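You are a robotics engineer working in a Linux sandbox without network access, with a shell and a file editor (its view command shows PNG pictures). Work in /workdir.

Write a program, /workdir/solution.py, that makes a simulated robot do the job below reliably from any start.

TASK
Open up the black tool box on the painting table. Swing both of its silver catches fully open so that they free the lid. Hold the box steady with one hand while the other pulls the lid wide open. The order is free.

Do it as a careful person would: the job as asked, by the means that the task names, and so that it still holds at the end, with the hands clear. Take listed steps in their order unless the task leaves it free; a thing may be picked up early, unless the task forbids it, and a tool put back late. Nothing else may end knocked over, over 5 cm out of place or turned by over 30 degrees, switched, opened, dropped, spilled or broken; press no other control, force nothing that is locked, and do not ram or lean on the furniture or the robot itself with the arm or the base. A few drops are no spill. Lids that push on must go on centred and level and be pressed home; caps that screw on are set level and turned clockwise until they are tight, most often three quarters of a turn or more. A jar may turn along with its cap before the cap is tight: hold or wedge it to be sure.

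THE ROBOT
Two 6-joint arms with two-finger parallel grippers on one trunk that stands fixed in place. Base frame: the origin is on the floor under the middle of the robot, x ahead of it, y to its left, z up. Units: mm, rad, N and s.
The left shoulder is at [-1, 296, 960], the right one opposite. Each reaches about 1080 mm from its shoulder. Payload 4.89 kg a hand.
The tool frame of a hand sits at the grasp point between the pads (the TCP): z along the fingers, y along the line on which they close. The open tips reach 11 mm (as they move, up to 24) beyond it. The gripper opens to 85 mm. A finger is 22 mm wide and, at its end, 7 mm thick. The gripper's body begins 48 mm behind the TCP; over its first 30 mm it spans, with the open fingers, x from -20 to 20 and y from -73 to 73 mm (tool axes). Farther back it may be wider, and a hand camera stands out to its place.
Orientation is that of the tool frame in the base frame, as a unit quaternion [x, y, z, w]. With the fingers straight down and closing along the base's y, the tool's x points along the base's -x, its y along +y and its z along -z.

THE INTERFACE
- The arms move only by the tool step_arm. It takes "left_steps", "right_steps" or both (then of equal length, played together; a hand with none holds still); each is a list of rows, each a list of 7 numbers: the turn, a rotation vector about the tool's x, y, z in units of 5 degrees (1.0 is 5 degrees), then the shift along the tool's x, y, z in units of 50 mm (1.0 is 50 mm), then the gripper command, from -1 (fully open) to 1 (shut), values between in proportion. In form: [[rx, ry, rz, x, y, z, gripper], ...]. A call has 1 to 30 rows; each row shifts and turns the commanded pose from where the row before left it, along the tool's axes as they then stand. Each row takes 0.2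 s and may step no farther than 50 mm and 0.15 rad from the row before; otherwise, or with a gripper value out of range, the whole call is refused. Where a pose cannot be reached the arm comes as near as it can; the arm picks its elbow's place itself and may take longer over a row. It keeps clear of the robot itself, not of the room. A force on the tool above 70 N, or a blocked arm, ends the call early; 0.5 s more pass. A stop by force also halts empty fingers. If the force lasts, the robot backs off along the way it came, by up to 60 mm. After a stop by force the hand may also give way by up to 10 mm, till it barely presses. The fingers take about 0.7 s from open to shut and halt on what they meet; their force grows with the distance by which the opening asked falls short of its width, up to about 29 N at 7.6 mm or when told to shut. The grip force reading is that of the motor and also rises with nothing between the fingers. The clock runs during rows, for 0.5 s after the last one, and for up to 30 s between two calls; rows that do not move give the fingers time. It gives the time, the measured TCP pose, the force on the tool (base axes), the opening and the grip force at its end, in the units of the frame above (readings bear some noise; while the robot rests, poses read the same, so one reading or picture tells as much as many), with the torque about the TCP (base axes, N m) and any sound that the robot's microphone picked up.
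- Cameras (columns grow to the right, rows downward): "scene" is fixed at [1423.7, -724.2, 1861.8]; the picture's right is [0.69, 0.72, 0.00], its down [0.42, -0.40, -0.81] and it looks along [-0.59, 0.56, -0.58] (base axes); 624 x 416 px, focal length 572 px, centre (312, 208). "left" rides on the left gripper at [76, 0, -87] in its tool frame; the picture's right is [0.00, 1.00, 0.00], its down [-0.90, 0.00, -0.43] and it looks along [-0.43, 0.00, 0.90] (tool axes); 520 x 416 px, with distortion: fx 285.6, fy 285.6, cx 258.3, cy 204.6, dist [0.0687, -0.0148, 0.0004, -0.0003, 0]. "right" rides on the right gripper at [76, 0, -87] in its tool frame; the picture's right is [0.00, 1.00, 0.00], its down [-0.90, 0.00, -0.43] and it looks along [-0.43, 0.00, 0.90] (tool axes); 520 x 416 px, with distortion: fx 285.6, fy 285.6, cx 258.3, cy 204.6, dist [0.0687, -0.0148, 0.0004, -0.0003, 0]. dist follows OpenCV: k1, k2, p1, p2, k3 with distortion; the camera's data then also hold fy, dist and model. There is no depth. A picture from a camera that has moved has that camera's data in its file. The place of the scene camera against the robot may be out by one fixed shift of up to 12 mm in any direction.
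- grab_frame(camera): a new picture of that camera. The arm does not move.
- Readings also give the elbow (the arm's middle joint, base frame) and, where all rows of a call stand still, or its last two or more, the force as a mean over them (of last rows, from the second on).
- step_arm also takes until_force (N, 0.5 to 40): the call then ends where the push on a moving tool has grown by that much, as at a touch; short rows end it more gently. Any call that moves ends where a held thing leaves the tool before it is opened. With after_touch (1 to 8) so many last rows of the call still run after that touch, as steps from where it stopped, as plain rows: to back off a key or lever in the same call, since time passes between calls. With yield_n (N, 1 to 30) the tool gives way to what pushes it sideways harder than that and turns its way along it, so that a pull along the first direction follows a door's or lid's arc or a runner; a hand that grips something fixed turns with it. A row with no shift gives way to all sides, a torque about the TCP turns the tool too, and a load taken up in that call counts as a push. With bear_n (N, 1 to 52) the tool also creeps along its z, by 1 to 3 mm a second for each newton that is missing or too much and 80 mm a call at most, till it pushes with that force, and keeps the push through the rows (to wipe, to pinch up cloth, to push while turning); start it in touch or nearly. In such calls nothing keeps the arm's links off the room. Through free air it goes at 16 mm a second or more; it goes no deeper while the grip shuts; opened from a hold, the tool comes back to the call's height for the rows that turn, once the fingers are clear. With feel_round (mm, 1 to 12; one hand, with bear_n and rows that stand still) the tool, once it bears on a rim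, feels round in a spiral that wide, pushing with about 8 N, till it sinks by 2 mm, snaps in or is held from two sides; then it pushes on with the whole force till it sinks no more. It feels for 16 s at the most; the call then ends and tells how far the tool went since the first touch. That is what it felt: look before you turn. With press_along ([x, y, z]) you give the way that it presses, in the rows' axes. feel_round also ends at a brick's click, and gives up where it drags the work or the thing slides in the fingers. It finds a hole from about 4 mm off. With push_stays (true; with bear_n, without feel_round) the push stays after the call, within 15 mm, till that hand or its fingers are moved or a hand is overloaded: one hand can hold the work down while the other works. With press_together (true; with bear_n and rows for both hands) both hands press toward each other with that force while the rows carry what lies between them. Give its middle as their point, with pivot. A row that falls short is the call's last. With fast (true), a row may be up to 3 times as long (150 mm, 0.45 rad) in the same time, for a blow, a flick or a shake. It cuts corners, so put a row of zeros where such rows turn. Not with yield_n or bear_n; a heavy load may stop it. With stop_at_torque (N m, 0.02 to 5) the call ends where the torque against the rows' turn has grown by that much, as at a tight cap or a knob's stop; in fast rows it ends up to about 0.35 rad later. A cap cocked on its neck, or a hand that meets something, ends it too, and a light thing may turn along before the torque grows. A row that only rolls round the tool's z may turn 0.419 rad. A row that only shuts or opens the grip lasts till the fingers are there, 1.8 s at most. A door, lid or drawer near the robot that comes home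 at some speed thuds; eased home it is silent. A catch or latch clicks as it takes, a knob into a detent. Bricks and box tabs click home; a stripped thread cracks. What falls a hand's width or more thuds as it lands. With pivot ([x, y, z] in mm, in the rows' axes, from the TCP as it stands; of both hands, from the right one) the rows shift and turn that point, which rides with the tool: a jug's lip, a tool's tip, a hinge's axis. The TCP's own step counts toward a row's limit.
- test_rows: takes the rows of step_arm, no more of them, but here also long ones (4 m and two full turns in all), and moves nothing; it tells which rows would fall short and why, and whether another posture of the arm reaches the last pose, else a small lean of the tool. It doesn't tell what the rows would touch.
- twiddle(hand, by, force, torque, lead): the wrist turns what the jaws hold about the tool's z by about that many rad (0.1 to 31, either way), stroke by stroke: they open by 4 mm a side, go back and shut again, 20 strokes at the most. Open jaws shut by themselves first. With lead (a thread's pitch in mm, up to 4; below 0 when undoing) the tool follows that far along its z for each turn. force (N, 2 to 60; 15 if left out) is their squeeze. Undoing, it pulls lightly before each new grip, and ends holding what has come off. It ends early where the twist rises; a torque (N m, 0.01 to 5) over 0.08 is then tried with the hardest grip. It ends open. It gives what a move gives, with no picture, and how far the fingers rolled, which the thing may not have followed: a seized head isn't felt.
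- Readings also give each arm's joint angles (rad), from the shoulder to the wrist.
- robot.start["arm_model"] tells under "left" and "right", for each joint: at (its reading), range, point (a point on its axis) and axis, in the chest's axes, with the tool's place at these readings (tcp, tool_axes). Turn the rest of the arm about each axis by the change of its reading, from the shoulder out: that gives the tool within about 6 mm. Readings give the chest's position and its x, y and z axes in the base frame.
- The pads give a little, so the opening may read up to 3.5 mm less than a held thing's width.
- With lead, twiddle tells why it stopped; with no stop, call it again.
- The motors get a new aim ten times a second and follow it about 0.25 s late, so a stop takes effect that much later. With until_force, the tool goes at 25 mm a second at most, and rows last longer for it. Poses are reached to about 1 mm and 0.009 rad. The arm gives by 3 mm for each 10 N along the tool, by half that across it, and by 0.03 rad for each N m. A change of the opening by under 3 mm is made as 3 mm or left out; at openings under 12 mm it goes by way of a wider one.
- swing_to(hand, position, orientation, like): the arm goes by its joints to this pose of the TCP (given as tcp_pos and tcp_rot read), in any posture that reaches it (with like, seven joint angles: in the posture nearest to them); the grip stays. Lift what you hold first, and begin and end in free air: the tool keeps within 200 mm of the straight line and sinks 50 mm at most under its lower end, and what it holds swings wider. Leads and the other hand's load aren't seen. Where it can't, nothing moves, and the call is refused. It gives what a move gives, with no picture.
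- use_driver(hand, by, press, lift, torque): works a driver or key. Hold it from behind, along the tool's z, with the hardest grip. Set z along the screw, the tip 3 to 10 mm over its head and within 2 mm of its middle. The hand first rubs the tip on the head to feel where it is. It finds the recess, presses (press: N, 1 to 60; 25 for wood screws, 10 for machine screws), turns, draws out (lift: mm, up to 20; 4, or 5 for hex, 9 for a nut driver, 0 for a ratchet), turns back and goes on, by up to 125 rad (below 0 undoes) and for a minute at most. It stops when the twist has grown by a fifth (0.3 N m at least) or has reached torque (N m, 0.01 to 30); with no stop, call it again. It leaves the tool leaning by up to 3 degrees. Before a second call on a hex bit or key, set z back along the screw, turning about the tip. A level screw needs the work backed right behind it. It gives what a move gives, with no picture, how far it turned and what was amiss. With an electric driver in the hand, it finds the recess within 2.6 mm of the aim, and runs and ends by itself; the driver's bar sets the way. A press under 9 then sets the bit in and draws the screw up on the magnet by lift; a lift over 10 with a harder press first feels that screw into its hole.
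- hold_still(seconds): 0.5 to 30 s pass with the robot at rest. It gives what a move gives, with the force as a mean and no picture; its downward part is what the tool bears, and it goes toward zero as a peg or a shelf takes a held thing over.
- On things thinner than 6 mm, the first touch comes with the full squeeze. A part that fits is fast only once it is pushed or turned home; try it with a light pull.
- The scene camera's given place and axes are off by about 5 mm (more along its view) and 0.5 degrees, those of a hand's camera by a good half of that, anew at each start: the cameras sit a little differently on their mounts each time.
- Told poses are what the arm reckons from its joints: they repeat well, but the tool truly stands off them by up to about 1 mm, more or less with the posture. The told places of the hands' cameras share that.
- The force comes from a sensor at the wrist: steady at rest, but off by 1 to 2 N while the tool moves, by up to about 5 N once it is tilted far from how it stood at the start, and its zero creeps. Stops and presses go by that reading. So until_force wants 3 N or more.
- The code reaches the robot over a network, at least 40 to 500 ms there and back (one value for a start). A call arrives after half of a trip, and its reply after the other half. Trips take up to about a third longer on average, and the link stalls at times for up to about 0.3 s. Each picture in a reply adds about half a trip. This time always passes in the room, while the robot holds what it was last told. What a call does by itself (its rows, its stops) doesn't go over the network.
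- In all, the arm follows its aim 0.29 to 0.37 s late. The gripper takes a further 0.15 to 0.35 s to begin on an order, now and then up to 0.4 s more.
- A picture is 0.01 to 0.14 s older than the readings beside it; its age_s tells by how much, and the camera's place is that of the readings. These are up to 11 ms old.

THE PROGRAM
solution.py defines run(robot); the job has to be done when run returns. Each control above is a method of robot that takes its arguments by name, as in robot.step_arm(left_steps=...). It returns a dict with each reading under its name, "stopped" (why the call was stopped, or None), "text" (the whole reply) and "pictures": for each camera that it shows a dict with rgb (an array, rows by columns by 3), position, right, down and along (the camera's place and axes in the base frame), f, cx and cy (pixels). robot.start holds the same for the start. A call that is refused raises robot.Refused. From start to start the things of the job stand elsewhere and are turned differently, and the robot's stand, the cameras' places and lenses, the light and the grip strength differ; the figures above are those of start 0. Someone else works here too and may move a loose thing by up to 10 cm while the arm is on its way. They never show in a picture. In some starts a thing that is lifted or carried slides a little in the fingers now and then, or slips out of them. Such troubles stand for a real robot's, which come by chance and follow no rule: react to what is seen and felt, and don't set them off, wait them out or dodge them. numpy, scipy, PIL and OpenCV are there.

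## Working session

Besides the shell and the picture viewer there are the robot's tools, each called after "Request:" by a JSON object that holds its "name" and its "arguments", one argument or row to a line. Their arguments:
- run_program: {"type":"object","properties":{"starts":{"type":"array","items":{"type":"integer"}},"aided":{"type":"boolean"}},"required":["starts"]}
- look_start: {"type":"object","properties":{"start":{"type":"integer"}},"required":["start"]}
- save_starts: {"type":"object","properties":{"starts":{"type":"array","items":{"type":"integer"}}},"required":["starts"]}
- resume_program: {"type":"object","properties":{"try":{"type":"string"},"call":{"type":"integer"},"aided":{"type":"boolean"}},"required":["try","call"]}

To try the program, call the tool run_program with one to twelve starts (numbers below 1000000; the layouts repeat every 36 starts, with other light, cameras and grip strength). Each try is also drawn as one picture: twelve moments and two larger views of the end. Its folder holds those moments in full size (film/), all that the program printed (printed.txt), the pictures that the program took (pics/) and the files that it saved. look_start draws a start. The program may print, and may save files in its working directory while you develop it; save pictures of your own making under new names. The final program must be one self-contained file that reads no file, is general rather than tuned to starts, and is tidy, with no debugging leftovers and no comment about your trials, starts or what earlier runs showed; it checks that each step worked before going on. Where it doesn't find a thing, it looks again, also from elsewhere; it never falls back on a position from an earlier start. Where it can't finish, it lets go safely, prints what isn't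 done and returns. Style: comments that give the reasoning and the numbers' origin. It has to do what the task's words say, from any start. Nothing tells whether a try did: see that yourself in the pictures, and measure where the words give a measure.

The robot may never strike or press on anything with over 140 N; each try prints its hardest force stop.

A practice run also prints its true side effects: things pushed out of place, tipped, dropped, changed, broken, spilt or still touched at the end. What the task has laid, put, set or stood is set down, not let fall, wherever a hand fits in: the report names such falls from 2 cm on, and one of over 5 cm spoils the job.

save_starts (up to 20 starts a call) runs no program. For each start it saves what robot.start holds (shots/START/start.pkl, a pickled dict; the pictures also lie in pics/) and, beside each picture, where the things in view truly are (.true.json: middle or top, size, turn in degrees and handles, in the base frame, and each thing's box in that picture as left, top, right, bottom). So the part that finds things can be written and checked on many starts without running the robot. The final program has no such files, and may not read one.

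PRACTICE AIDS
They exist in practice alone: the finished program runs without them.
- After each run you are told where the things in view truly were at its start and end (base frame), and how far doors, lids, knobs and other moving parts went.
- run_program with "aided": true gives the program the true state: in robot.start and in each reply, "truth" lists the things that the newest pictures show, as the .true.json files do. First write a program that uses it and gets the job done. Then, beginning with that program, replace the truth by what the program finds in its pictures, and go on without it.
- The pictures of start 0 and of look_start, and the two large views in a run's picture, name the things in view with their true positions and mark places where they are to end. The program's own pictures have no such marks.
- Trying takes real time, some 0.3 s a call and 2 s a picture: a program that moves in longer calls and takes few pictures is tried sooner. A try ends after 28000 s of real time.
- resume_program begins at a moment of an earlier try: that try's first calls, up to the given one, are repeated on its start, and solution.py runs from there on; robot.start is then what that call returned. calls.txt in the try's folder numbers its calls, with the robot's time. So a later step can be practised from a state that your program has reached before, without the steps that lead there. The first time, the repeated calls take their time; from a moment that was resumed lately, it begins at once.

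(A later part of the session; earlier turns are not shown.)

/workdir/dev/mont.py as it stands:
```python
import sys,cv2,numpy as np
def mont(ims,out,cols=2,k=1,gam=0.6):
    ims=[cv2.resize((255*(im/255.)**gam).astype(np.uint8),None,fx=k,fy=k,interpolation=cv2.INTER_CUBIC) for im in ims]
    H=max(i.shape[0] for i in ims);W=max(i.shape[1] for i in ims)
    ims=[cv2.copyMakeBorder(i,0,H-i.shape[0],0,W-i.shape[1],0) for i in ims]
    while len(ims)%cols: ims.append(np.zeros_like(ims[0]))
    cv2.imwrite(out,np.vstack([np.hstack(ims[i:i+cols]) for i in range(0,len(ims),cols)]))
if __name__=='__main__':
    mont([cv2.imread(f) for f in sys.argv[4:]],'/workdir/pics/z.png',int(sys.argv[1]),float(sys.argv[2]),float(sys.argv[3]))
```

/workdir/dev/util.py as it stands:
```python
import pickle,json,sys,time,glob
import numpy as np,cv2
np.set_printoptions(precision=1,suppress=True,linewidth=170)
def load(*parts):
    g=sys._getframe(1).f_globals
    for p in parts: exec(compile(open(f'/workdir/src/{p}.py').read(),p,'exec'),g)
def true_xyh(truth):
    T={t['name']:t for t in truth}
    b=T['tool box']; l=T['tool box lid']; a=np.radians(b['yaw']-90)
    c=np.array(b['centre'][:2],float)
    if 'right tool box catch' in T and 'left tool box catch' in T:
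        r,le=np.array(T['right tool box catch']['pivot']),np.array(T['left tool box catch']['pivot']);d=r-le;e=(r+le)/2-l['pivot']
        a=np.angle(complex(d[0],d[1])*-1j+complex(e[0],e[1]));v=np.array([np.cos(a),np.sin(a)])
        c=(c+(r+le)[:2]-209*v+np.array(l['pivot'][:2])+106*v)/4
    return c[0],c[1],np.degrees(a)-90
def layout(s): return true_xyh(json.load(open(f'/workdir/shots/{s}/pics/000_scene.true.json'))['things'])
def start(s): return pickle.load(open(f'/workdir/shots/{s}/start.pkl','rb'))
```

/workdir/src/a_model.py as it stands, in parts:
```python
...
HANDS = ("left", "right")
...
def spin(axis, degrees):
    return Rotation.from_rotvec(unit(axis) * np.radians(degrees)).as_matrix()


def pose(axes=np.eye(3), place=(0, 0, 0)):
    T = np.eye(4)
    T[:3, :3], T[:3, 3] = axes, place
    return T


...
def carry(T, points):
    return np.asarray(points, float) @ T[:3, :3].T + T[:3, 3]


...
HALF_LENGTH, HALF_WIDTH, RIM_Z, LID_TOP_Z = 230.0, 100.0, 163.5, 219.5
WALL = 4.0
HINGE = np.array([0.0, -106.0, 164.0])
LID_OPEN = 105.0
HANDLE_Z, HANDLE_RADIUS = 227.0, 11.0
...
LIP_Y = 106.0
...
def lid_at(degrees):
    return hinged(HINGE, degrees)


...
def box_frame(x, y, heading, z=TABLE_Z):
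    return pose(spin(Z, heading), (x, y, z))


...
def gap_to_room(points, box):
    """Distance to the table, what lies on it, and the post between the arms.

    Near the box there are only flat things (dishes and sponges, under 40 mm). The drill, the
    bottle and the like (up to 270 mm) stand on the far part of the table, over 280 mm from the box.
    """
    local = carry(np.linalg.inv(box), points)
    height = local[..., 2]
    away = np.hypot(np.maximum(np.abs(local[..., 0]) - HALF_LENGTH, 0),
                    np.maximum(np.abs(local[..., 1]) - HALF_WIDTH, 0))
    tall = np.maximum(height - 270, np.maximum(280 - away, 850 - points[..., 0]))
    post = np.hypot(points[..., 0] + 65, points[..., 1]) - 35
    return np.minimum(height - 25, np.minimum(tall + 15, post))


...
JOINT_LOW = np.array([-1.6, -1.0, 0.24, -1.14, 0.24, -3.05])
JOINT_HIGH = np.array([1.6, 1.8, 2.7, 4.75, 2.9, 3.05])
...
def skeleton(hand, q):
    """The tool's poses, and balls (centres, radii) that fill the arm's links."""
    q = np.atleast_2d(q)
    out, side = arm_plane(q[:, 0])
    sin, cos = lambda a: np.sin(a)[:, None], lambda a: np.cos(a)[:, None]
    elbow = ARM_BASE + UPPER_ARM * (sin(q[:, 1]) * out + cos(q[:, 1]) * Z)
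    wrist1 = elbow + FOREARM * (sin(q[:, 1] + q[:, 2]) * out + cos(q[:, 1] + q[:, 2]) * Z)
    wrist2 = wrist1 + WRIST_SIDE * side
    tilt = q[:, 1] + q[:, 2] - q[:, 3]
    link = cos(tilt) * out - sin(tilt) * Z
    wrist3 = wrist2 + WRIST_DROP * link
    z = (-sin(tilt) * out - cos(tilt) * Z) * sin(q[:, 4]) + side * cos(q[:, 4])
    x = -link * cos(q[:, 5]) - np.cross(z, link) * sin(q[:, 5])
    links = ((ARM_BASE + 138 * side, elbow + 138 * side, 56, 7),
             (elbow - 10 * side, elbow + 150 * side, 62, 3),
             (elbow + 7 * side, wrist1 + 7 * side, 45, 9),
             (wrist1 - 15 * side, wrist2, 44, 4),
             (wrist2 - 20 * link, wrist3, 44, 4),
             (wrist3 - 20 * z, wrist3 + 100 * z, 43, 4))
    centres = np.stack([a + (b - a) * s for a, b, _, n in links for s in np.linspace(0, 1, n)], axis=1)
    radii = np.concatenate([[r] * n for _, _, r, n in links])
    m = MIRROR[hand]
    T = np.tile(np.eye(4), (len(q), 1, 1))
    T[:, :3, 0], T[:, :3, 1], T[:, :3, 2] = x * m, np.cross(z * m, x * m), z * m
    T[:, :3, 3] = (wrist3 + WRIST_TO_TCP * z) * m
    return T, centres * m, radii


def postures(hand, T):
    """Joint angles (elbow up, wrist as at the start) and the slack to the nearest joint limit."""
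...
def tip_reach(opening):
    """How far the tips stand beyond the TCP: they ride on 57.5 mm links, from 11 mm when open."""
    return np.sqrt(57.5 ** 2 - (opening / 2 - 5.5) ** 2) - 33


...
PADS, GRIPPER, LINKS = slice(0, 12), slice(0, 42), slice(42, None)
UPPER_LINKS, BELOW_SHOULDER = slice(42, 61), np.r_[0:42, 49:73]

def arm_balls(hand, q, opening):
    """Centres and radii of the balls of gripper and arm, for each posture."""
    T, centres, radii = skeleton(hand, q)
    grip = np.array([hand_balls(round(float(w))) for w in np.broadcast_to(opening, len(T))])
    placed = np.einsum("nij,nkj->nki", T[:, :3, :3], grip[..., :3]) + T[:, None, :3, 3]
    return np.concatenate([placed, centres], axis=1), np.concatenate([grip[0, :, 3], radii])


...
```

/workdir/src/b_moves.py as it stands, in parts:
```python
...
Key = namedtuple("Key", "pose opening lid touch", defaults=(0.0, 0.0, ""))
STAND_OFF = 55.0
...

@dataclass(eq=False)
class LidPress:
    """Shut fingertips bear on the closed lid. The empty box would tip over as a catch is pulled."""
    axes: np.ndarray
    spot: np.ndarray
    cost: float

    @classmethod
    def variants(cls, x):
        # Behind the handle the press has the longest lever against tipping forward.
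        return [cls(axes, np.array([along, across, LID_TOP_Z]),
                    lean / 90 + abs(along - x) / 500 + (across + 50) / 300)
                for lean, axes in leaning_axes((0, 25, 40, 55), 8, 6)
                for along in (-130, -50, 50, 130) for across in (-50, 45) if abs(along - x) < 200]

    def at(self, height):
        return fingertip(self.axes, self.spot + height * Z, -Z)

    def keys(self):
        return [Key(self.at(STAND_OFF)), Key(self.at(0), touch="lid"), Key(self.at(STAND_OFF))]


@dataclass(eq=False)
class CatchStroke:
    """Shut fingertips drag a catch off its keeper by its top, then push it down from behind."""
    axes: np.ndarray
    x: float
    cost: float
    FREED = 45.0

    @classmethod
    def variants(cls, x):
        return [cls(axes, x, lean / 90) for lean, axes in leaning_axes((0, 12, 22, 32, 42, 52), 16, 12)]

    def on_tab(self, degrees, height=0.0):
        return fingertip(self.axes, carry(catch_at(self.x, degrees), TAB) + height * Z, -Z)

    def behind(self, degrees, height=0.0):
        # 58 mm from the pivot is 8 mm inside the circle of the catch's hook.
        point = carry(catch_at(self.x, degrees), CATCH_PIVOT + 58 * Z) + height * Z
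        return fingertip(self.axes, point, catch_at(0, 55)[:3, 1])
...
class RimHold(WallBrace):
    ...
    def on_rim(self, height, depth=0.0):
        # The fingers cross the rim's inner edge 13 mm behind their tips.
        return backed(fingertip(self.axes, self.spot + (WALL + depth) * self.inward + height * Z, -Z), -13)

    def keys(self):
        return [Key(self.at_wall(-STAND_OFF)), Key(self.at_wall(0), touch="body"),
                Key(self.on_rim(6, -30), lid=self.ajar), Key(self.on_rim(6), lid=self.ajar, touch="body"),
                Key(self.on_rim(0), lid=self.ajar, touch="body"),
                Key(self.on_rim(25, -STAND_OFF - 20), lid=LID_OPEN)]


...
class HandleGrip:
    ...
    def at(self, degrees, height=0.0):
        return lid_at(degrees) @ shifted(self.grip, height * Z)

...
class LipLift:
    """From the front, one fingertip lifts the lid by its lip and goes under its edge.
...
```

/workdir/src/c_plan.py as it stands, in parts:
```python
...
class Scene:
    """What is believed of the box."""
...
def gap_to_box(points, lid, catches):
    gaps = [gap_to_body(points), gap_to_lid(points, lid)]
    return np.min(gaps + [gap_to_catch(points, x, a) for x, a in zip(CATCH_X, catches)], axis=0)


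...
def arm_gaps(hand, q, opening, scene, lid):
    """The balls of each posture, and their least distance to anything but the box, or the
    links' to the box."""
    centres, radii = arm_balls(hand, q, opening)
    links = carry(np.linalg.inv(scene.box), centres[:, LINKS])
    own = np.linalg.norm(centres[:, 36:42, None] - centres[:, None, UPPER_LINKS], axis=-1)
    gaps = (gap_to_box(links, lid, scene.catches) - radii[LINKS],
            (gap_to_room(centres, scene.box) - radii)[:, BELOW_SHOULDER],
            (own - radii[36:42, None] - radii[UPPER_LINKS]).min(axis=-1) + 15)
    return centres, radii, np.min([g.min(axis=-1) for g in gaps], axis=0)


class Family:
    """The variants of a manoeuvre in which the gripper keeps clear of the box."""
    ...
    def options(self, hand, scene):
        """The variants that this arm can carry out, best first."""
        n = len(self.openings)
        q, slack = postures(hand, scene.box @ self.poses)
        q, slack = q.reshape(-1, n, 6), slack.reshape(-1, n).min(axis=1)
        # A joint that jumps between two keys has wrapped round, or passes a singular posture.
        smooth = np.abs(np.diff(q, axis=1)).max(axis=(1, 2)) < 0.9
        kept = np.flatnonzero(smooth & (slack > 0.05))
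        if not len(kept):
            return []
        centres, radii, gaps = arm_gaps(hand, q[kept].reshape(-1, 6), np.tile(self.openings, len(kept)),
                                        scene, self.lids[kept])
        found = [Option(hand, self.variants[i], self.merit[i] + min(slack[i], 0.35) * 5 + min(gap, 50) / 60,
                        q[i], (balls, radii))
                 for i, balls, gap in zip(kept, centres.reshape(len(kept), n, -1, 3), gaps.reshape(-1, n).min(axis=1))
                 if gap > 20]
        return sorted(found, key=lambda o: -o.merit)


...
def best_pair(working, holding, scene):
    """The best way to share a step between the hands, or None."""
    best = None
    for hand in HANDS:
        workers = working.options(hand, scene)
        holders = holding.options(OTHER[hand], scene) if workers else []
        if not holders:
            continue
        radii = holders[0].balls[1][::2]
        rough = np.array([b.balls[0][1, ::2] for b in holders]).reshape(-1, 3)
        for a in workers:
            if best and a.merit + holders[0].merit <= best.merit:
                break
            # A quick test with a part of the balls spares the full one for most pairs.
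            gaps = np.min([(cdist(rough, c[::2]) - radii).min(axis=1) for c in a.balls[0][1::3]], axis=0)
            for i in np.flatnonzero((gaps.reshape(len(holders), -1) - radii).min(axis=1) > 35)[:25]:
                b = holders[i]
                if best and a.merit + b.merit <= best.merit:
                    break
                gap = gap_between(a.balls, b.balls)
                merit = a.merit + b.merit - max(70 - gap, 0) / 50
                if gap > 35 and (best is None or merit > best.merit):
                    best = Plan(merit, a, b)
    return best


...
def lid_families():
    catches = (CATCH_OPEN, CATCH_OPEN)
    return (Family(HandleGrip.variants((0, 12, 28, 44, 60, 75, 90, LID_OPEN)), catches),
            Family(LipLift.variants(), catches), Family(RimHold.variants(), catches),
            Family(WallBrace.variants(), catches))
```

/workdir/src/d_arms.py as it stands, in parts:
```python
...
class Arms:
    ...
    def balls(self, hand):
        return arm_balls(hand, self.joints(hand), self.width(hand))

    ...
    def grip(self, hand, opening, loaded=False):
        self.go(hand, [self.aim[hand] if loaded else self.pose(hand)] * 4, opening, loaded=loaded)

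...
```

View /workdir/runs/016_start29/film.png

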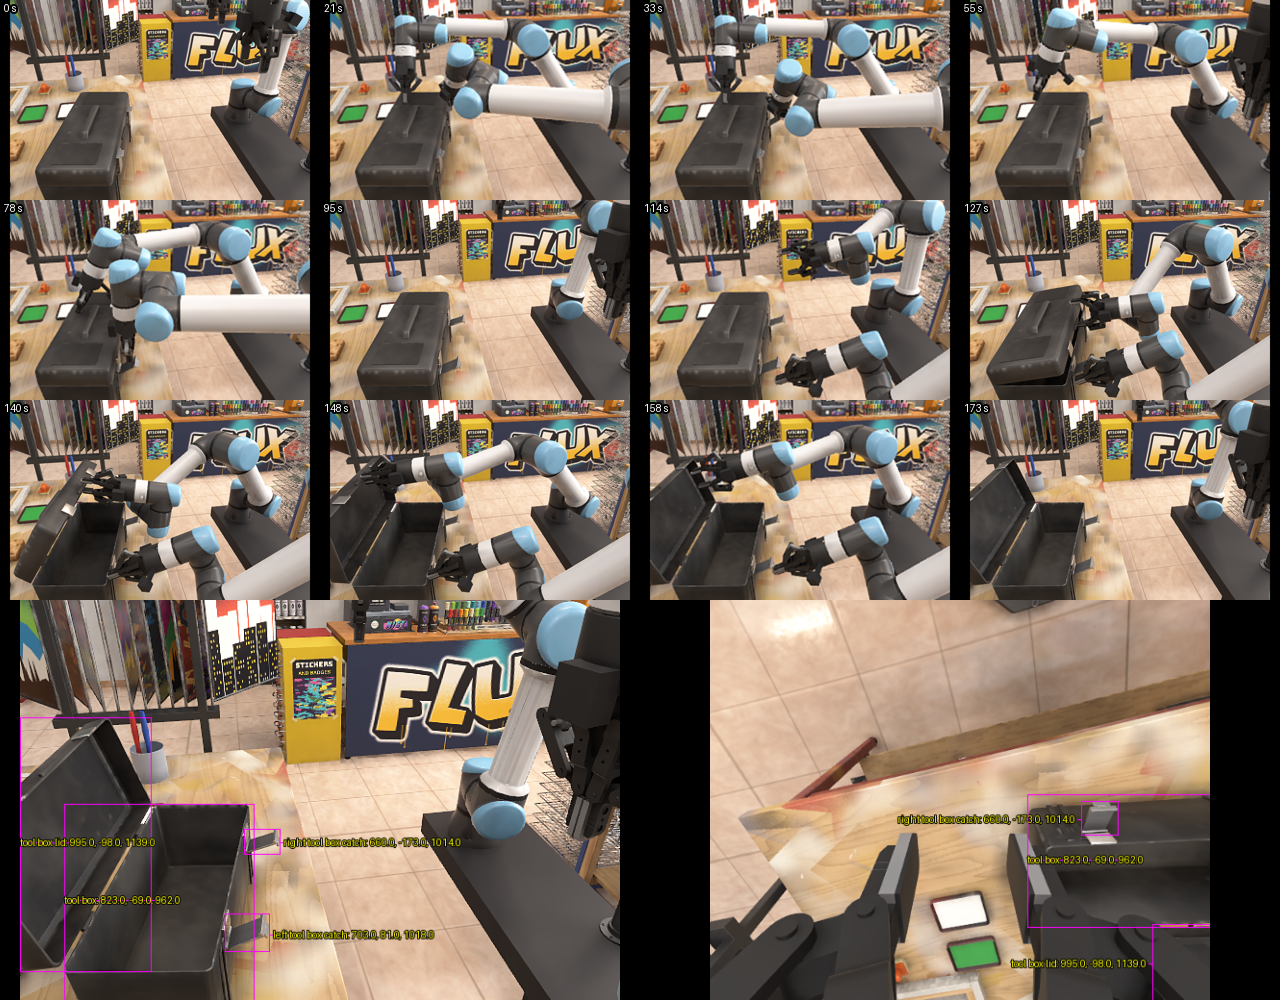

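```bash
cd /workdir; cat > dev/t.py <<'E'
from util import *
load('0_head','a_model','b_moves','c_plan')
np.set_printoptions(precision=2)
sc=Scene(box_frame(800.9,-65.8,80.3),0,(70,70)); s=LipLift(-15,0,180,(8,-8,15),0)
Bi=np.linalg.inv(box_frame(820.9,-69.3,80.4))
for a,w in ((40,50),(60,26),(60,11),(70,11),(80,11),(95,11)):
    q,_=postures('right',sc.box@s.at(a,28,w)); c,r=arm_balls('right',q,w); p=carry(Bi,c)
    g=gap_to_box(p,a,(63,70))[0]-r; i=42+g[42:].argmin()
    print(a,q[0],i,p[0,i],g[i].round(), 'w1',p[0,60])
E
python3 dev/t.py; python3 dev/mont.py 2 1.2 0.7 runs/016_start29/film/08_140s.png runs/016_start29/film/09_148s.png
```

```text
40 [ 0.49  0.63  1.51  3.74  2.23 -1.59] 61 [-130.42  221.24  212.05] 34.0 w1 [-112.97  234.64  212.05]
60 [ 0.44  0.72  1.32  3.79  2.17 -1.67] 61 [-127.62  164.34  218.72] 15.0 w1 [-109.5   176.82  218.72]
60 [ 0.44  0.73  1.33  3.8   2.17 -1.67] 61 [-127.67  163.85  211.23] 7.0 w1 [-109.55  176.32  211.23]
70 [ 0.41  0.72  1.25  3.6   2.15 -1.6 ] 60 [-117.78  157.7   246.97] 42.0 w1 [-117.78  157.7   246.97]
80 [ 0.38  0.73  1.15  3.41  2.12 -1.55] 61 [-144.18  123.85  278.17] 73.0 w1 [-125.39  135.3   278.17]
95 [ 0.34  0.78  0.97  3.12  2.07 -1.48] 65 [-26.03 161.12 295.64] 102.0 w1 [-135.27   96.23  315.26]
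```

View /workdir/pics/z.png

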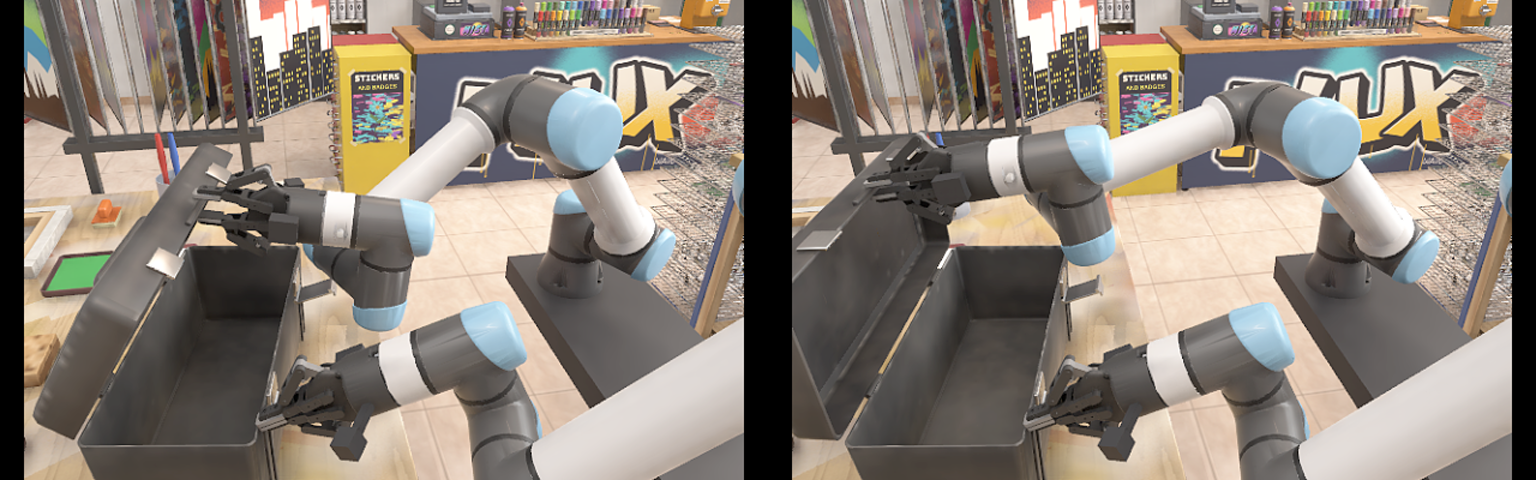

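```bash
cd /workdir; python3 - <<'E'
s=open('src/a_model.py').read()
s=s.replace("""             (wrist1 - 15 * side, wrist2, 44, 4),
             (wrist2 - 20 * link, wrist3, 44, 4),
             (wrist3 - 20 * z, wrist3 + 100 * z, 43, 4))""","""             (wrist1 - 28 * side, wrist2, 48, 4),
             (wrist2 - 25 * link, wrist3, 47, 4),
             (wrist3 - 25 * z, wrist3 + 100 * z, 44, 4))""")
open('src/a_model.py','w').write(s)
s=open('src/b_moves.py').read()
s=s.replace("""                Key(self.on_rim(0), lid=self.ajar, touch="body"),
""","""                *(Key(self.on_rim(0), lid=self.ajar + more, touch="body") for more in (0, 20, 40)),
""")
a=s.index("@dataclass(eq=False)\nclass HandleGrip")
s=s[:a]+'''@dataclass(eq=False)
class HandleGrip:
    """The jaws take the bar on the lid and turn with it.

    The bar lies close on the lid, so the hand can lean far along it, but hardly across it. The
    lean may change on the way, but only once the lid's weight no longer pulls on the grip.
    """
    along: float
    leans: tuple
    tilt: float
    roll: float
    lids: tuple
    cost: float
    OPENING = 46.0

    @classmethod
    def variants(cls, lids, changes):
        return [cls(along, (lean, lean + change), tilt, roll, lids,
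                    0.6 * (lean / 60) ** 2 + abs(change) / 25 + abs(tilt) / 10 + abs(along) / 200)
                for along, lean, change, tilt, roll in itertools.product(
                    (-50, 0, 50), range(-60, 61, 6), changes, (-7, 0, 7), (0, 180)) if abs(lean + change) <= 60]

    def at(self, degrees, height=0.0):
        tilted = spin(X, self.tilt)
        axes = tilted @ spin(Y, 180 - np.interp(degrees, (50, 95), self.leans)) @ spin(Z, self.roll)
        # The pads reach as far round the bar as the lid lets them: to 2 mm above it.
        corner = (11 * np.clip(-axes[2, 0] / 0.15, -1, 1), 0, tip_reach(2 * HANDLE_RADIUS))
        past_bar = HANDLE_Z - LID_TOP_Z - 2 - 18 * abs(tilted[1, 2])
        point = (self.along, 0, HANDLE_Z) + (height - past_bar) * tilted[:, 2]
        return lid_at(degrees) @ pose(axes, point - axes @ corner)

    def keys(self):
        first, last = self.lids[0], self.lids[-1]
        return [Key(self.at(first, STAND_OFF), self.OPENING, first),
                *(Key(self.at(a), self.OPENING if a in (first, last) else 22, a, "lid") for a in self.lids),
                Key(self.at(last, STAND_OFF), self.OPENING, last)]


@dataclass(eq=False)
class LipLift:
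    """From the front, one fingertip lifts the lid by its lip and then goes under its edge.

    As the lid rises, its front wall leans over between the jaws. They pinch it before the lid's
    weight passes over the hinge, at about 72 degrees.
    """
    along: float
    yaws: tuple
    dips: tuple
    roll: float
    cost: float
    PINCH_AT, PINCHED, SEATED, DEEP = 60.0, 11.0, 7.0, 28.0

    @classmethod
    def variants(cls):
        dips = ((4, -8, 15), (12, -8, 15), (12, 0, 15), (18, 0, 15), (18, 0, 28), (18, 10, 20), (18, 10, 32))
        return [cls(along, (yaw, yaw + change), dip, roll,
                    (abs(yaw) + abs(yaw + change)) / 120 + abs(change) / 50 + abs(along) / 100
                    + dip[0] / 30 + (dip[1] + 8) / 20 + abs(dip[2] - 15) / 50)
                for along, yaw, change, dip, roll in itertools.product(
                    (-15, 15), range(-50, 51, 10), (-40, -20, 0, 20, 40), dips, (0, 180)) if abs(yaw + change) <= 50]

    def opening(self, degrees):
        # Wide enough for the wall where it passes the upper fingertip, with 10 mm to spare.
        return float(np.interp(degrees, (15, 30, 45, 55, self.PINCH_AT), (80, 70, 48, 34, 30)))

    def at(self, degrees, depth, opening, drop=0.0):
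        """The lower pad lies under the edge of the lid, its tip so deep behind the lip."""
        level = spin(X, np.interp(degrees, (20, self.PINCH_AT, LID_OPEN), self.dips))
        yaw = np.interp(degrees, (20, 50), self.yaws)
        axes = level @ spin(Z, yaw) @ np.column_stack([X, Z, -Y])
        corner = (-11 * np.clip(yaw / 10, -1, 1), -opening / 2, tip_reach(opening))
        edge = carry(lid_at(degrees), (self.along, HALF_WIDTH - WALL, HINGE[2]))
        tip = edge + level @ (0, LIP_Y - HALF_WIDTH + WALL - depth, -drop)
        return pose(axes @ spin(Z, self.roll), tip - axes @ corner)

    def keys(self):
        wide = self.opening(0)
        lifted = [(a, self.opening(a)) for a in (12, 28, 44, self.PINCH_AT)]
        lifted += [(a, self.PINCHED) for a in (self.PINCH_AT, 75, 90, LID_OPEN)]
        return [Key(self.at(0, -STAND_OFF, wide, 6), wide), Key(self.at(0, 6, wide, 6), wide, 0, "body lid"),
                *(Key(self.at(a, self.DEEP, w), w, a, "body lid") for a, w in lifted),
                Key(self.at(LID_OPEN, -STAND_OFF, 40, 14), 40, LID_OPEN)]
'''
open('src/b_moves.py','w').write(s)
s=open('src/c_plan.py').read()
s=s.replace("HandleGrip.variants((0, 12, 28, 44, 60, 75, 90, LID_OPEN))","HandleGrip.variants((0, 15, 30, 45, 60, 75, 90, LID_OPEN), (-36, -18, 0, 18, 36))")
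open('src/c_plan.py','w').write(s)
E
cat > dev/t.py <<'E'
from util import *
load('0_head','a_model','b_moves','c_plan')
t=time.time();H,F,R,W=lid_families();print(time.time()-t,[len(f.variants) for f in (H,F,R,W)])
def tr(x,y,h):
    sc=Scene(box_frame(x,y,h),0,(70,70))
    for n,a,b in (('HR',H,R),('FR',F,R),('HW',H,W),('FW',F,W)):
        if best_pair(a,b,sc): return n
    return '--'
for s in range(36):
    x,y,h=layout(s)
    r=[tr(x+dx,y+dy,h) for dx,dy in ((0,0),(80,0),(-80,0),(0,80),(0,-80))]
    if any(a[1]!='R' for a in r): print(f"{s:2} {x:4.0f} {y:4.0f} {(h+270)%360-180:4.0f}",r,flush=True)
E
time python3 dev/t.py
```

```text
3.5394911766052246 [1276, 792, 1114, 638]
 0  851  -37   -3 ['HR', '--', 'HR', 'HR', 'HR']
 1  850 -175   -5 ['HR', '--', 'HR', 'HR', 'HR']
 2  796  -21   43 ['HR', '--', 'HR', '--', 'HR']
 5  746  232   71 ['FW', '--', 'HR', 'FW', 'HR']
 7  883   -6  147 ['--', '--', 'FR', '--', 'FR']
 8  784 -132  144 ['--', 'FR', 'FR', 'FR', 'FR']
 9  854  264 -136 ['FR', '--', 'FR', 'FR', '--']
13  817   18   35 ['HW', '--', 'HW', '--', '--']
18  777 -113  -50 ['--', '--', '--', 'HR', '--']
19  889  166  -24 ['HW', '--', 'HR', '--', 'HW']
20  752  -54   21 ['HW', 'HW', 'HR', 'HW', 'HW']
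21  768  103 -144 ['FR', '--', 'FR', 'FR', 'FR']
24  848  -42 -133 ['FR', '--', 'FR', '--', 'FR']
25  775  338 -100 ['HR', '--', 'HR', 'HR', 'HR']
30  792  -82  -65 ['HR', '--', 'HR', 'HR', '--']
31  854 -167   37 ['HR', '--', 'HR', '--', 'HR']
real	0m42.902s
user	0m42.235s
sys	0m0.716s
```

```bash
cd /workdir; cat > dev/why.py <<'E'
from util import *
load('0_head','a_model','b_moves','c_plan')
from collections import Counter
H,F,R,W=lid_families()
def why(f,hand,sc):
    n=len(f.openings);q,sl=postures(hand,sc.box@f.poses);q=q.reshape(-1,n,6)
    m=np.minimum(q-JOINT_LOW,JOINT_HIGH-q)
    ok=m.min(axis=(1,2))>.05; sm=np.abs(np.diff(q,axis=1)).max(axis=(1,2))<.9
    bad=(m<.05).any(1)
    only=Counter(tuple(np.flatnonzero(b)+1) for b in bad if b.any())
    print('  ',hand,'ik',ok.sum(),'smooth',(ok&sm).sum(),'opts',len(f.options(hand,sc)),'| joints',[(''.join(map(str,k)),v) for k,v in only.most_common(4)],end=' ')
    k=np.flatnonzero(ok&sm)
    if len(k):
        g=arm_gaps(hand,q[k].reshape(-1,6),np.tile(f.openings,len(k)),sc,f.lids[k])[2].reshape(-1,n)
        print('best gap',g.min(1).max().round(),'keys',Counter(g.argmin(1).tolist()).most_common(3),end='')
    print()
for a in sys.argv[1:]:
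    s=int(a[1:]);x,y,h=layout(s);sc=Scene(box_frame(x,y,h),0,(70,70));print(a,round(x),round(y),round((h+270)%360-180))
    for hand in HANDS: why({'F':F,'H':H,'R':R}[a[0]],hand,sc)
E
python3 dev/why.py F7 R7 F8 R8 F5 H5 R5 H18 F18 R18 H13 R13 H20 R20
```

```text
F7 883 -6 147
   left ik 0 smooth 0 opts 0 | joints [('3', 776), ('35', 16)] 
   right ik 129 smooth 129 opts 0 | joints [('35', 318), ('3', 235), ('356', 67), ('5', 16)] best gap 16.0 keys [(1, 67), (2, 42), (0, 14)]
R7 883 -6 147
   left ik 324 smooth 324 opts 229 | joints [('3', 597), ('35', 100), ('5', 38), ('36', 27)] best gap 82.0 keys [(1, 160), (0, 67), (4, 46)]
   right ik 419 smooth 419 opts 316 | joints [('3', 476), ('5', 86), ('36', 53), ('6', 42)] best gap 89.0 keys [(1, 226), (0, 77), (4, 61)]
F8 784 -132 144
   left ik 0 smooth 0 opts 0 | joints [('3', 792)] 
   right ik 370 smooth 368 opts 0 | joints [('5', 197), ('35', 124), ('356', 31), ('56', 27)] best gap 16.0 keys [(1, 195), (2, 94), (0, 50)]
R8 784 -132 144
   left ik 291 smooth 291 opts 202 | joints [('3', 615), ('35', 94), ('5', 54), ('36', 24)] best gap 83.0 keys [(1, 153), (0, 78), (4, 53)]
   right ik 437 smooth 437 opts 349 | joints [('3', 454), ('5', 108), ('36', 57), ('6', 34)] best gap 89.0 keys [(1, 164), (0, 125), (4, 83)]
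F5 746 232 71
   left ik 26 smooth 26 opts 15 | joints [('3', 512), ('35', 111), ('5', 71), ('56', 37)] best gap 63.0 keys [(0, 18), (5, 4), (1, 4)]
   right ik 0 smooth 0 opts 0 | joints [('3', 792)] 
H5 746 232 71
   left ik 119 smooth 115 opts 0 | joints [('3', 384), ('36', 257), ('35', 116), ('345', 104)] best gap -6.0 keys [(6, 53), (5, 30), (7, 17)]
   right ik 9 smooth 9 opts 0 | joints [('3', 774), ('35', 167), ('345', 160), ('3456', 68)] best gap -17.0 keys [(9, 9)]
R5 746 232 71
   left ik 218 smooth 210 opts 210 | joints [('3', 612), ('36', 114), ('35', 66), ('5', 48)] best gap 84.0 keys [(4, 73), (1, 53), (0, 50)]
   right ik 134 smooth 134 opts 35 | joints [('3', 812), ('36', 90), ('35', 38), ('5', 24)] best gap 32.0 keys [(1, 52), (6, 33), (0, 29)]
H18 777 -113 -50
   left ik 6 smooth 6 opts 0 | joints [('3', 745), ('34', 229), ('345', 132), ('35', 119)] best gap -13.0 keys [(9, 6)]
   right ik 265 smooth 258 opts 1 | joints [('3', 316), ('36', 150), ('35', 149), ('345', 115)] best gap 20.0 keys [(9, 123), (6, 65), (7, 49)]
F18 777 -113 -50
   left ik 0 smooth 0 opts 0 | joints [('3', 792)] 
   right ik 0 smooth 0 opts 0 | joints [('3', 646), ('35', 108), ('356', 19), ('3456', 6)] 
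R18 777 -113 -50
   left ik 36 smooth 36 opts 0 | joints [('3', 899), ('36', 91), ('35', 55), ('5', 20)] best gap 12.0 keys [(6, 15), (1, 12), (0, 5)]
   right ik 352 smooth 352 opts 292 | joints [('3', 533), ('36', 106), ('5', 100), ('6', 19)] best gap 89.0 keys [(0, 126), (1, 103), (4, 67)]
H13 817 18 35
   left ik 268 smooth 268 opts 10 | joints [('3', 392), ('35', 221), ('356', 121), ('345', 96)] best gap 26.0 keys [(9, 223), (6, 21), (7, 16)]
   right ik 0 smooth 0 opts 0 | joints [('3', 775), ('34', 294), ('345', 94), ('35', 81)] 
R13 817 18 35
   left ik 325 smooth 325 opts 269 | joints [('3', 582), ('36', 99), ('5', 88), ('6', 12)] best gap 89.0 keys [(1, 147), (4, 54), (0, 52)]
   right ik 14 smooth 14 opts 0 | joints [('3', 911), ('36', 92), ('35', 78), ('356', 11)] best gap -4.0 keys [(6, 8), (3, 2), (0, 2)]
H20 752 -54 21
   left ik 340 smooth 340 opts 19 | joints [('3', 376), ('35', 216), ('345', 110), ('3456', 87)] best gap 26.0 keys [(9, 331), (7, 5), (6, 4)]
   right ik 11 smooth 11 opts 0 | joints [('3', 475), ('4', 444), ('34', 172), ('345', 69)] best gap -9.0 keys [(9, 11)]
R20 752 -54 21
   left ik 333 smooth 333 opts 251 | joints [('3', 584), ('36', 99), ('5', 76), ('56', 12)] best gap 89.0 keys [(1, 150), (0, 57), (3, 52)]
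   right ik 34 smooth 34 opts 0 | joints [('3', 886), ('36', 95), ('35', 60), ('5', 23)] best gap -12.0 keys [(0, 30), (7, 2), (6, 2)]
```

```bash
cd /workdir; python3 - <<'E'
s=open('src/a_model.py').read()
s=s.replace("    return np.minimum(height - 25, np.minimum(tall + 15, post))\n","    flat = np.maximum(height - 45, 880 - points[..., 0])\n    return np.min([height - 15, flat, tall, post], axis=0)\n")
open('src/a_model.py','w').write(s)
s=open('src/c_plan.py').read()
s=s.replace("if gap > 20]","if gap > 10]").replace("min(gap, 50) / 60","min(gap, 40) / 25").replace(".min(axis=-1) + 15)",".min(axis=-1) + 5)")
open('src/c_plan.py','w').write(s)
s=open('src/b_moves.py').read()
s=s.replace("Key(self.at(last, STAND_OFF), self.OPENING, last)]","Key(self.at(last, 36), self.OPENING, last)]")
open('src/b_moves.py','w').write(s)
E
time python3 dev/t.py
```

```text
3.5547304153442383 [1276, 792, 1114, 638]
 0  851  -37   -3 ['HR', '--', 'HR', 'HR', 'HR']
 1  850 -175   -5 ['HR', 'HW', 'HR', 'HR', 'HR']
 2  796  -21   43 ['HR', '--', 'HR', '--', 'HR']
 5  746  232   71 ['FW', '--', 'HR', 'FW', 'HR']
 7  883   -6  147 ['--', '--', 'FR', '--', 'FR']
 9  854  264 -136 ['FR', '--', 'FR', 'FR', '--']
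13  817   18   35 ['--', '--', 'HW', '--', 'HR']
18  777 -113  -50 ['--', '--', 'HR', 'HR', '--']
19  889  166  -24 ['HW', '--', 'HR', 'HR', 'HW']
20  752  -54   21 ['HW', 'HW', 'HR', 'HR', 'HR']
24  848  -42 -133 ['FR', '--', 'FR', '--', 'FR']
25  775  338 -100 ['HR', '--', 'HR', 'HR', 'HR']
real	0m45.988s
user	0m45.380s
sys	0m0.751s
```

```bash
cd /workdir; python3 - <<'E'
s=open('src/c_plan.py').read()
s=s.replace("for c in a.balls[0][1::3]]","for c in a.balls[0][1::2]]").replace(" > 35)[:25]:"," > 35):")
s=s.replace("(cdist(rough, c[::2]) - radii).min(axis=1)","(cdist(rough, c[BULK]) - radii).min(axis=1)").replace("holders[0].balls[1][::2]","holders[0].balls[1][BULK]").replace("b.balls[0][1, ::2]","b.balls[0][1, BULK]")
open('src/c_plan.py','w').write(s)
s=open('src/a_model.py').read()
s=s.replace("UPPER_LINKS, BELOW_SHOULDER = slice(42, 61), np.r_[0:42, 49:73]","UPPER_LINKS, BELOW_SHOULDER, BULK = slice(42, 61), np.r_[0:42, 49:73], np.r_[0, 36:42, 50:73]")
open('src/a_model.py','w').write(s)
E
cat > dev/t.py <<'E'
from util import *
load('0_head','a_model','b_moves','c_plan')
H,F,R,W=lid_families()
def tr(x,y,h):
    sc=Scene(box_frame(x,y,h),0,(70,70))
    for n,a,b in (('HR',H,R),('FR',F,R)):
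        p=best_pair(a,b,sc)
        if p: return f"{n}{p.merit:.1f}"
N=sorted([(dx,dy,dh) for dx,dy in ((0,0),(-32,0),(-22,22),(-22,-22),(0,32),(0,-32)) for dh in (0,-10,10,-20,20)],key=lambda n:np.hypot(n[0],n[1])/32+abs(n[2])/12)
for s in (0,1,2,5,7,9,13,18,19,20,24,25):
    x,y,h=layout(s);out=[]
    for dx,dy in ((0,0),(80,0),(0,80),(0,-80)):
        t=time.time()
        for n in N:
            r=tr(x+dx+n[0],y+dy+n[1],h+n[2])
            if r: break
        out.append(f"{n if r and any(n) else ''}{r} {time.time()-t:.0f}s")
    print(f"{s:2} {x:4.0f} {y:4.0f} {(h+270)%360-180:4.0f}",out,flush=True)
E
time python3 dev/t.py
```

```text
 0  851  -37   -3 ['HR3.7 0s', '(-22, 22, 0)HR1.2 0s', 'HR4.2 0s', 'HR3.9 0s']
 1  850 -175   -5 ['HR4.1 0s', '(-22, 22, 0)HR2.0 0s', 'HR3.9 0s', 'HR3.5 0s']
 2  796  -21   43 ['HR6.5 0s', '(0, 0, 10)HR5.9 0s', '(0, 0, 10)HR5.6 0s', 'HR6.8 0s']
 5  746  232   71 ['(0, 0, 10)HR6.5 1s', '(0, 0, 20)HR5.8 1s', '(0, 0, 20)HR5.1 10s', 'HR7.0 0s']
 7  883   -6  147 ['(0, 0, 10)FR6.1 0s', '(-22, -22, 0)FR3.0 0s', '(0, 0, -10)FR6.2 0s', 'FR6.0 0s']
 9  854  264 -136 ['FR5.9 0s', '(0, 0, -10)FR6.3 0s', 'FR6.3 0s', '(0, 0, -10)FR6.4 0s']
13  817   18   35 ['(0, 0, 10)HR5.0 0s', '(-22, -22, 20)HR5.9 2s', '(0, 0, -20)HR2.4 1s', 'HR5.6 0s']
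18  777 -113  -50 ['(0, 0, -10)HR6.1 0s', '(0, 0, -20)HR5.8 1s', 'HR6.4 0s', '(0, 0, -20)HR5.4 1s']
19  889  166  -24 ['(0, 0, -10)HR6.1 0s', '(0, 0, -20)HR4.7 0s', 'HR5.6 0s', '(0, 0, -20)HR5.8 1s']
20  752  -54   21 ['(0, 0, -10)HR5.8 0s', '(0, 0, -10)HR2.2 0s', 'HR5.3 0s', 'HR5.3 0s']
24  848  -42 -133 ['FR7.1 0s', '(-22, -22, 10)FR5.0 0s', '(-22, -22, 0)FR6.3 1s', 'FR7.2 0s']
25  775  338 -100 ['HR6.7 0s', '(0, 0, 20)HR6.7 1s', 'HR5.1 0s', 'HR6.6 0s']
real	0m29.986s
user	0m29.522s
sys	0m0.267s
```

```bash
cd /workdir; cat > dev/t.py <<'E'
from util import *
load('0_head','a_model','b_moves','c_plan')
H,F,R,W=lid_families()
c=(70,70)
H0=Family([v for v in H.variants if v.leans[0]==v.leans[1]],c);F0=Family([v for v in F.variants if v.yaws[0]==v.yaws[1]],c)
for s in range(36):
    x,y,h=layout(s);sc=Scene(box_frame(x,y,h),0,c);o=f"{s:2}"
    for f in (H,H0,F,F0):
        p=best_pair(f,R,sc); v=p and p.worker.how
        o+=' | '+(f"{p.merit:.1f} {v.leans if f in (H,H0) else (v.yaws,v.dips)}" if p else '-')
    print(o)
E
time python3 dev/t.py
```

```text
 0 | 3.7 (-54, -54) | 3.7 (-54, -54) | - | -
 1 | 4.1 (-54, -54) | 4.1 (-54, -54) | - | -
 2 | 6.5 (54, 54) | 6.5 (54, 54) | - | -
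 3 | - | - | 6.7 ((-20, -20), (12, 0, 15)) | 6.7 ((-20, -20), (12, 0, 15))
 4 | 6.1 (42, 42) | 6.1 (42, 42) | 5.9 ((30, 30), (18, 0, 15)) | 5.9 ((30, 30), (18, 0, 15))
 5 | - | - | - | -
 6 | 5.5 (-42, -42) | 5.5 (-42, -42) | - | -
 7 | - | - | - | -
 8 | - | - | 5.7 ((30, 30), (12, 0, 15)) | 5.7 ((30, 30), (12, 0, 15))
 9 | - | - | 5.9 ((-30, -30), (12, 0, 15)) | 5.9 ((-30, -30), (12, 0, 15))
10 | - | - | 7.3 ((0, 0), (12, -8, 15)) | 7.3 ((0, 0), (12, -8, 15))
11 | 6.6 (-42, -42) | 6.6 (-42, -42) | 3.4 ((-40, -40), (18, 0, 28)) | 3.4 ((-40, -40), (18, 0, 28))
12 | 6.7 (-54, -54) | 6.7 (-54, -54) | - | -
13 | - | - | - | -
14 | 5.2 (-54, -54) | 5.2 (-54, -54) | - | -
15 | 6.1 (42, 42) | 6.1 (42, 42) | 6.0 ((30, 30), (18, 0, 15)) | 6.0 ((30, 30), (18, 0, 15))
16 | - | - | 7.1 ((0, 0), (12, -8, 15)) | 7.1 ((0, 0), (12, -8, 15))
17 | 6.6 (42, 42) | 6.6 (42, 42) | 4.7 ((30, 30), (18, 0, 15)) | 4.7 ((30, 30), (18, 0, 15))
18 | - | - | - | -
19 | - | - | - | -
20 | - | - | - | -
21 | - | - | 6.6 ((0, 0), (12, -8, 15)) | 6.6 ((0, 0), (12, -8, 15))
22 | - | - | 5.6 ((30, 30), (18, 0, 15)) | 5.6 ((30, 30), (18, 0, 15))
23 | - | - | 6.9 ((-30, -30), (12, 0, 15)) | 6.9 ((-30, -30), (12, 0, 15))
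24 | - | - | 7.1 ((-10, -10), (12, -8, 15)) | 7.1 ((-10, -10), (12, -8, 15))
25 | 6.7 (-30, -30) | 6.7 (-30, -30) | - | -
26 | 6.4 (-54, -54) | 6.4 (-54, -54) | 3.4 ((-30, -30), (18, 0, 28)) | 3.4 ((-30, -30), (18, 0, 28))
27 | 6.1 (-42, -42) | 6.1 (-42, -42) | 5.4 ((-30, -30), (12, 0, 15)) | 5.4 ((-30, -30), (12, 0, 15))
28 | - | - | 7.2 ((0, 0), (4, -8, 15)) | 7.2 ((0, 0), (4, -8, 15))
29 | - | - | 7.0 ((10, 10), (12, 0, 15)) | 7.0 ((10, 10), (12, 0, 15))
30 | 6.9 (-54, -54) | 6.9 (-54, -54) | - | -
31 | 6.7 (54, 54) | 6.7 (54, 54) | - | -
32 | 6.6 (-36, -36) | 6.6 (-36, -36) | - | -
33 | - | - | 7.4 ((0, 0), (4, -8, 15)) | 7.4 ((0, 0), (4, -8, 15))
34 | 7.3 (12, 12) | 7.3 (12, 12) | 5.6 ((-30, -30), (18, 0, 15)) | 5.6 ((-30, -30), (18, 0, 15))
35 | - | - | 7.2 ((10, 10), (12, -8, 15)) | 7.2 ((10, 10), (12, -8, 15))
real	0m22.868s
user	0m22.283s
sys	0m0.471s
```

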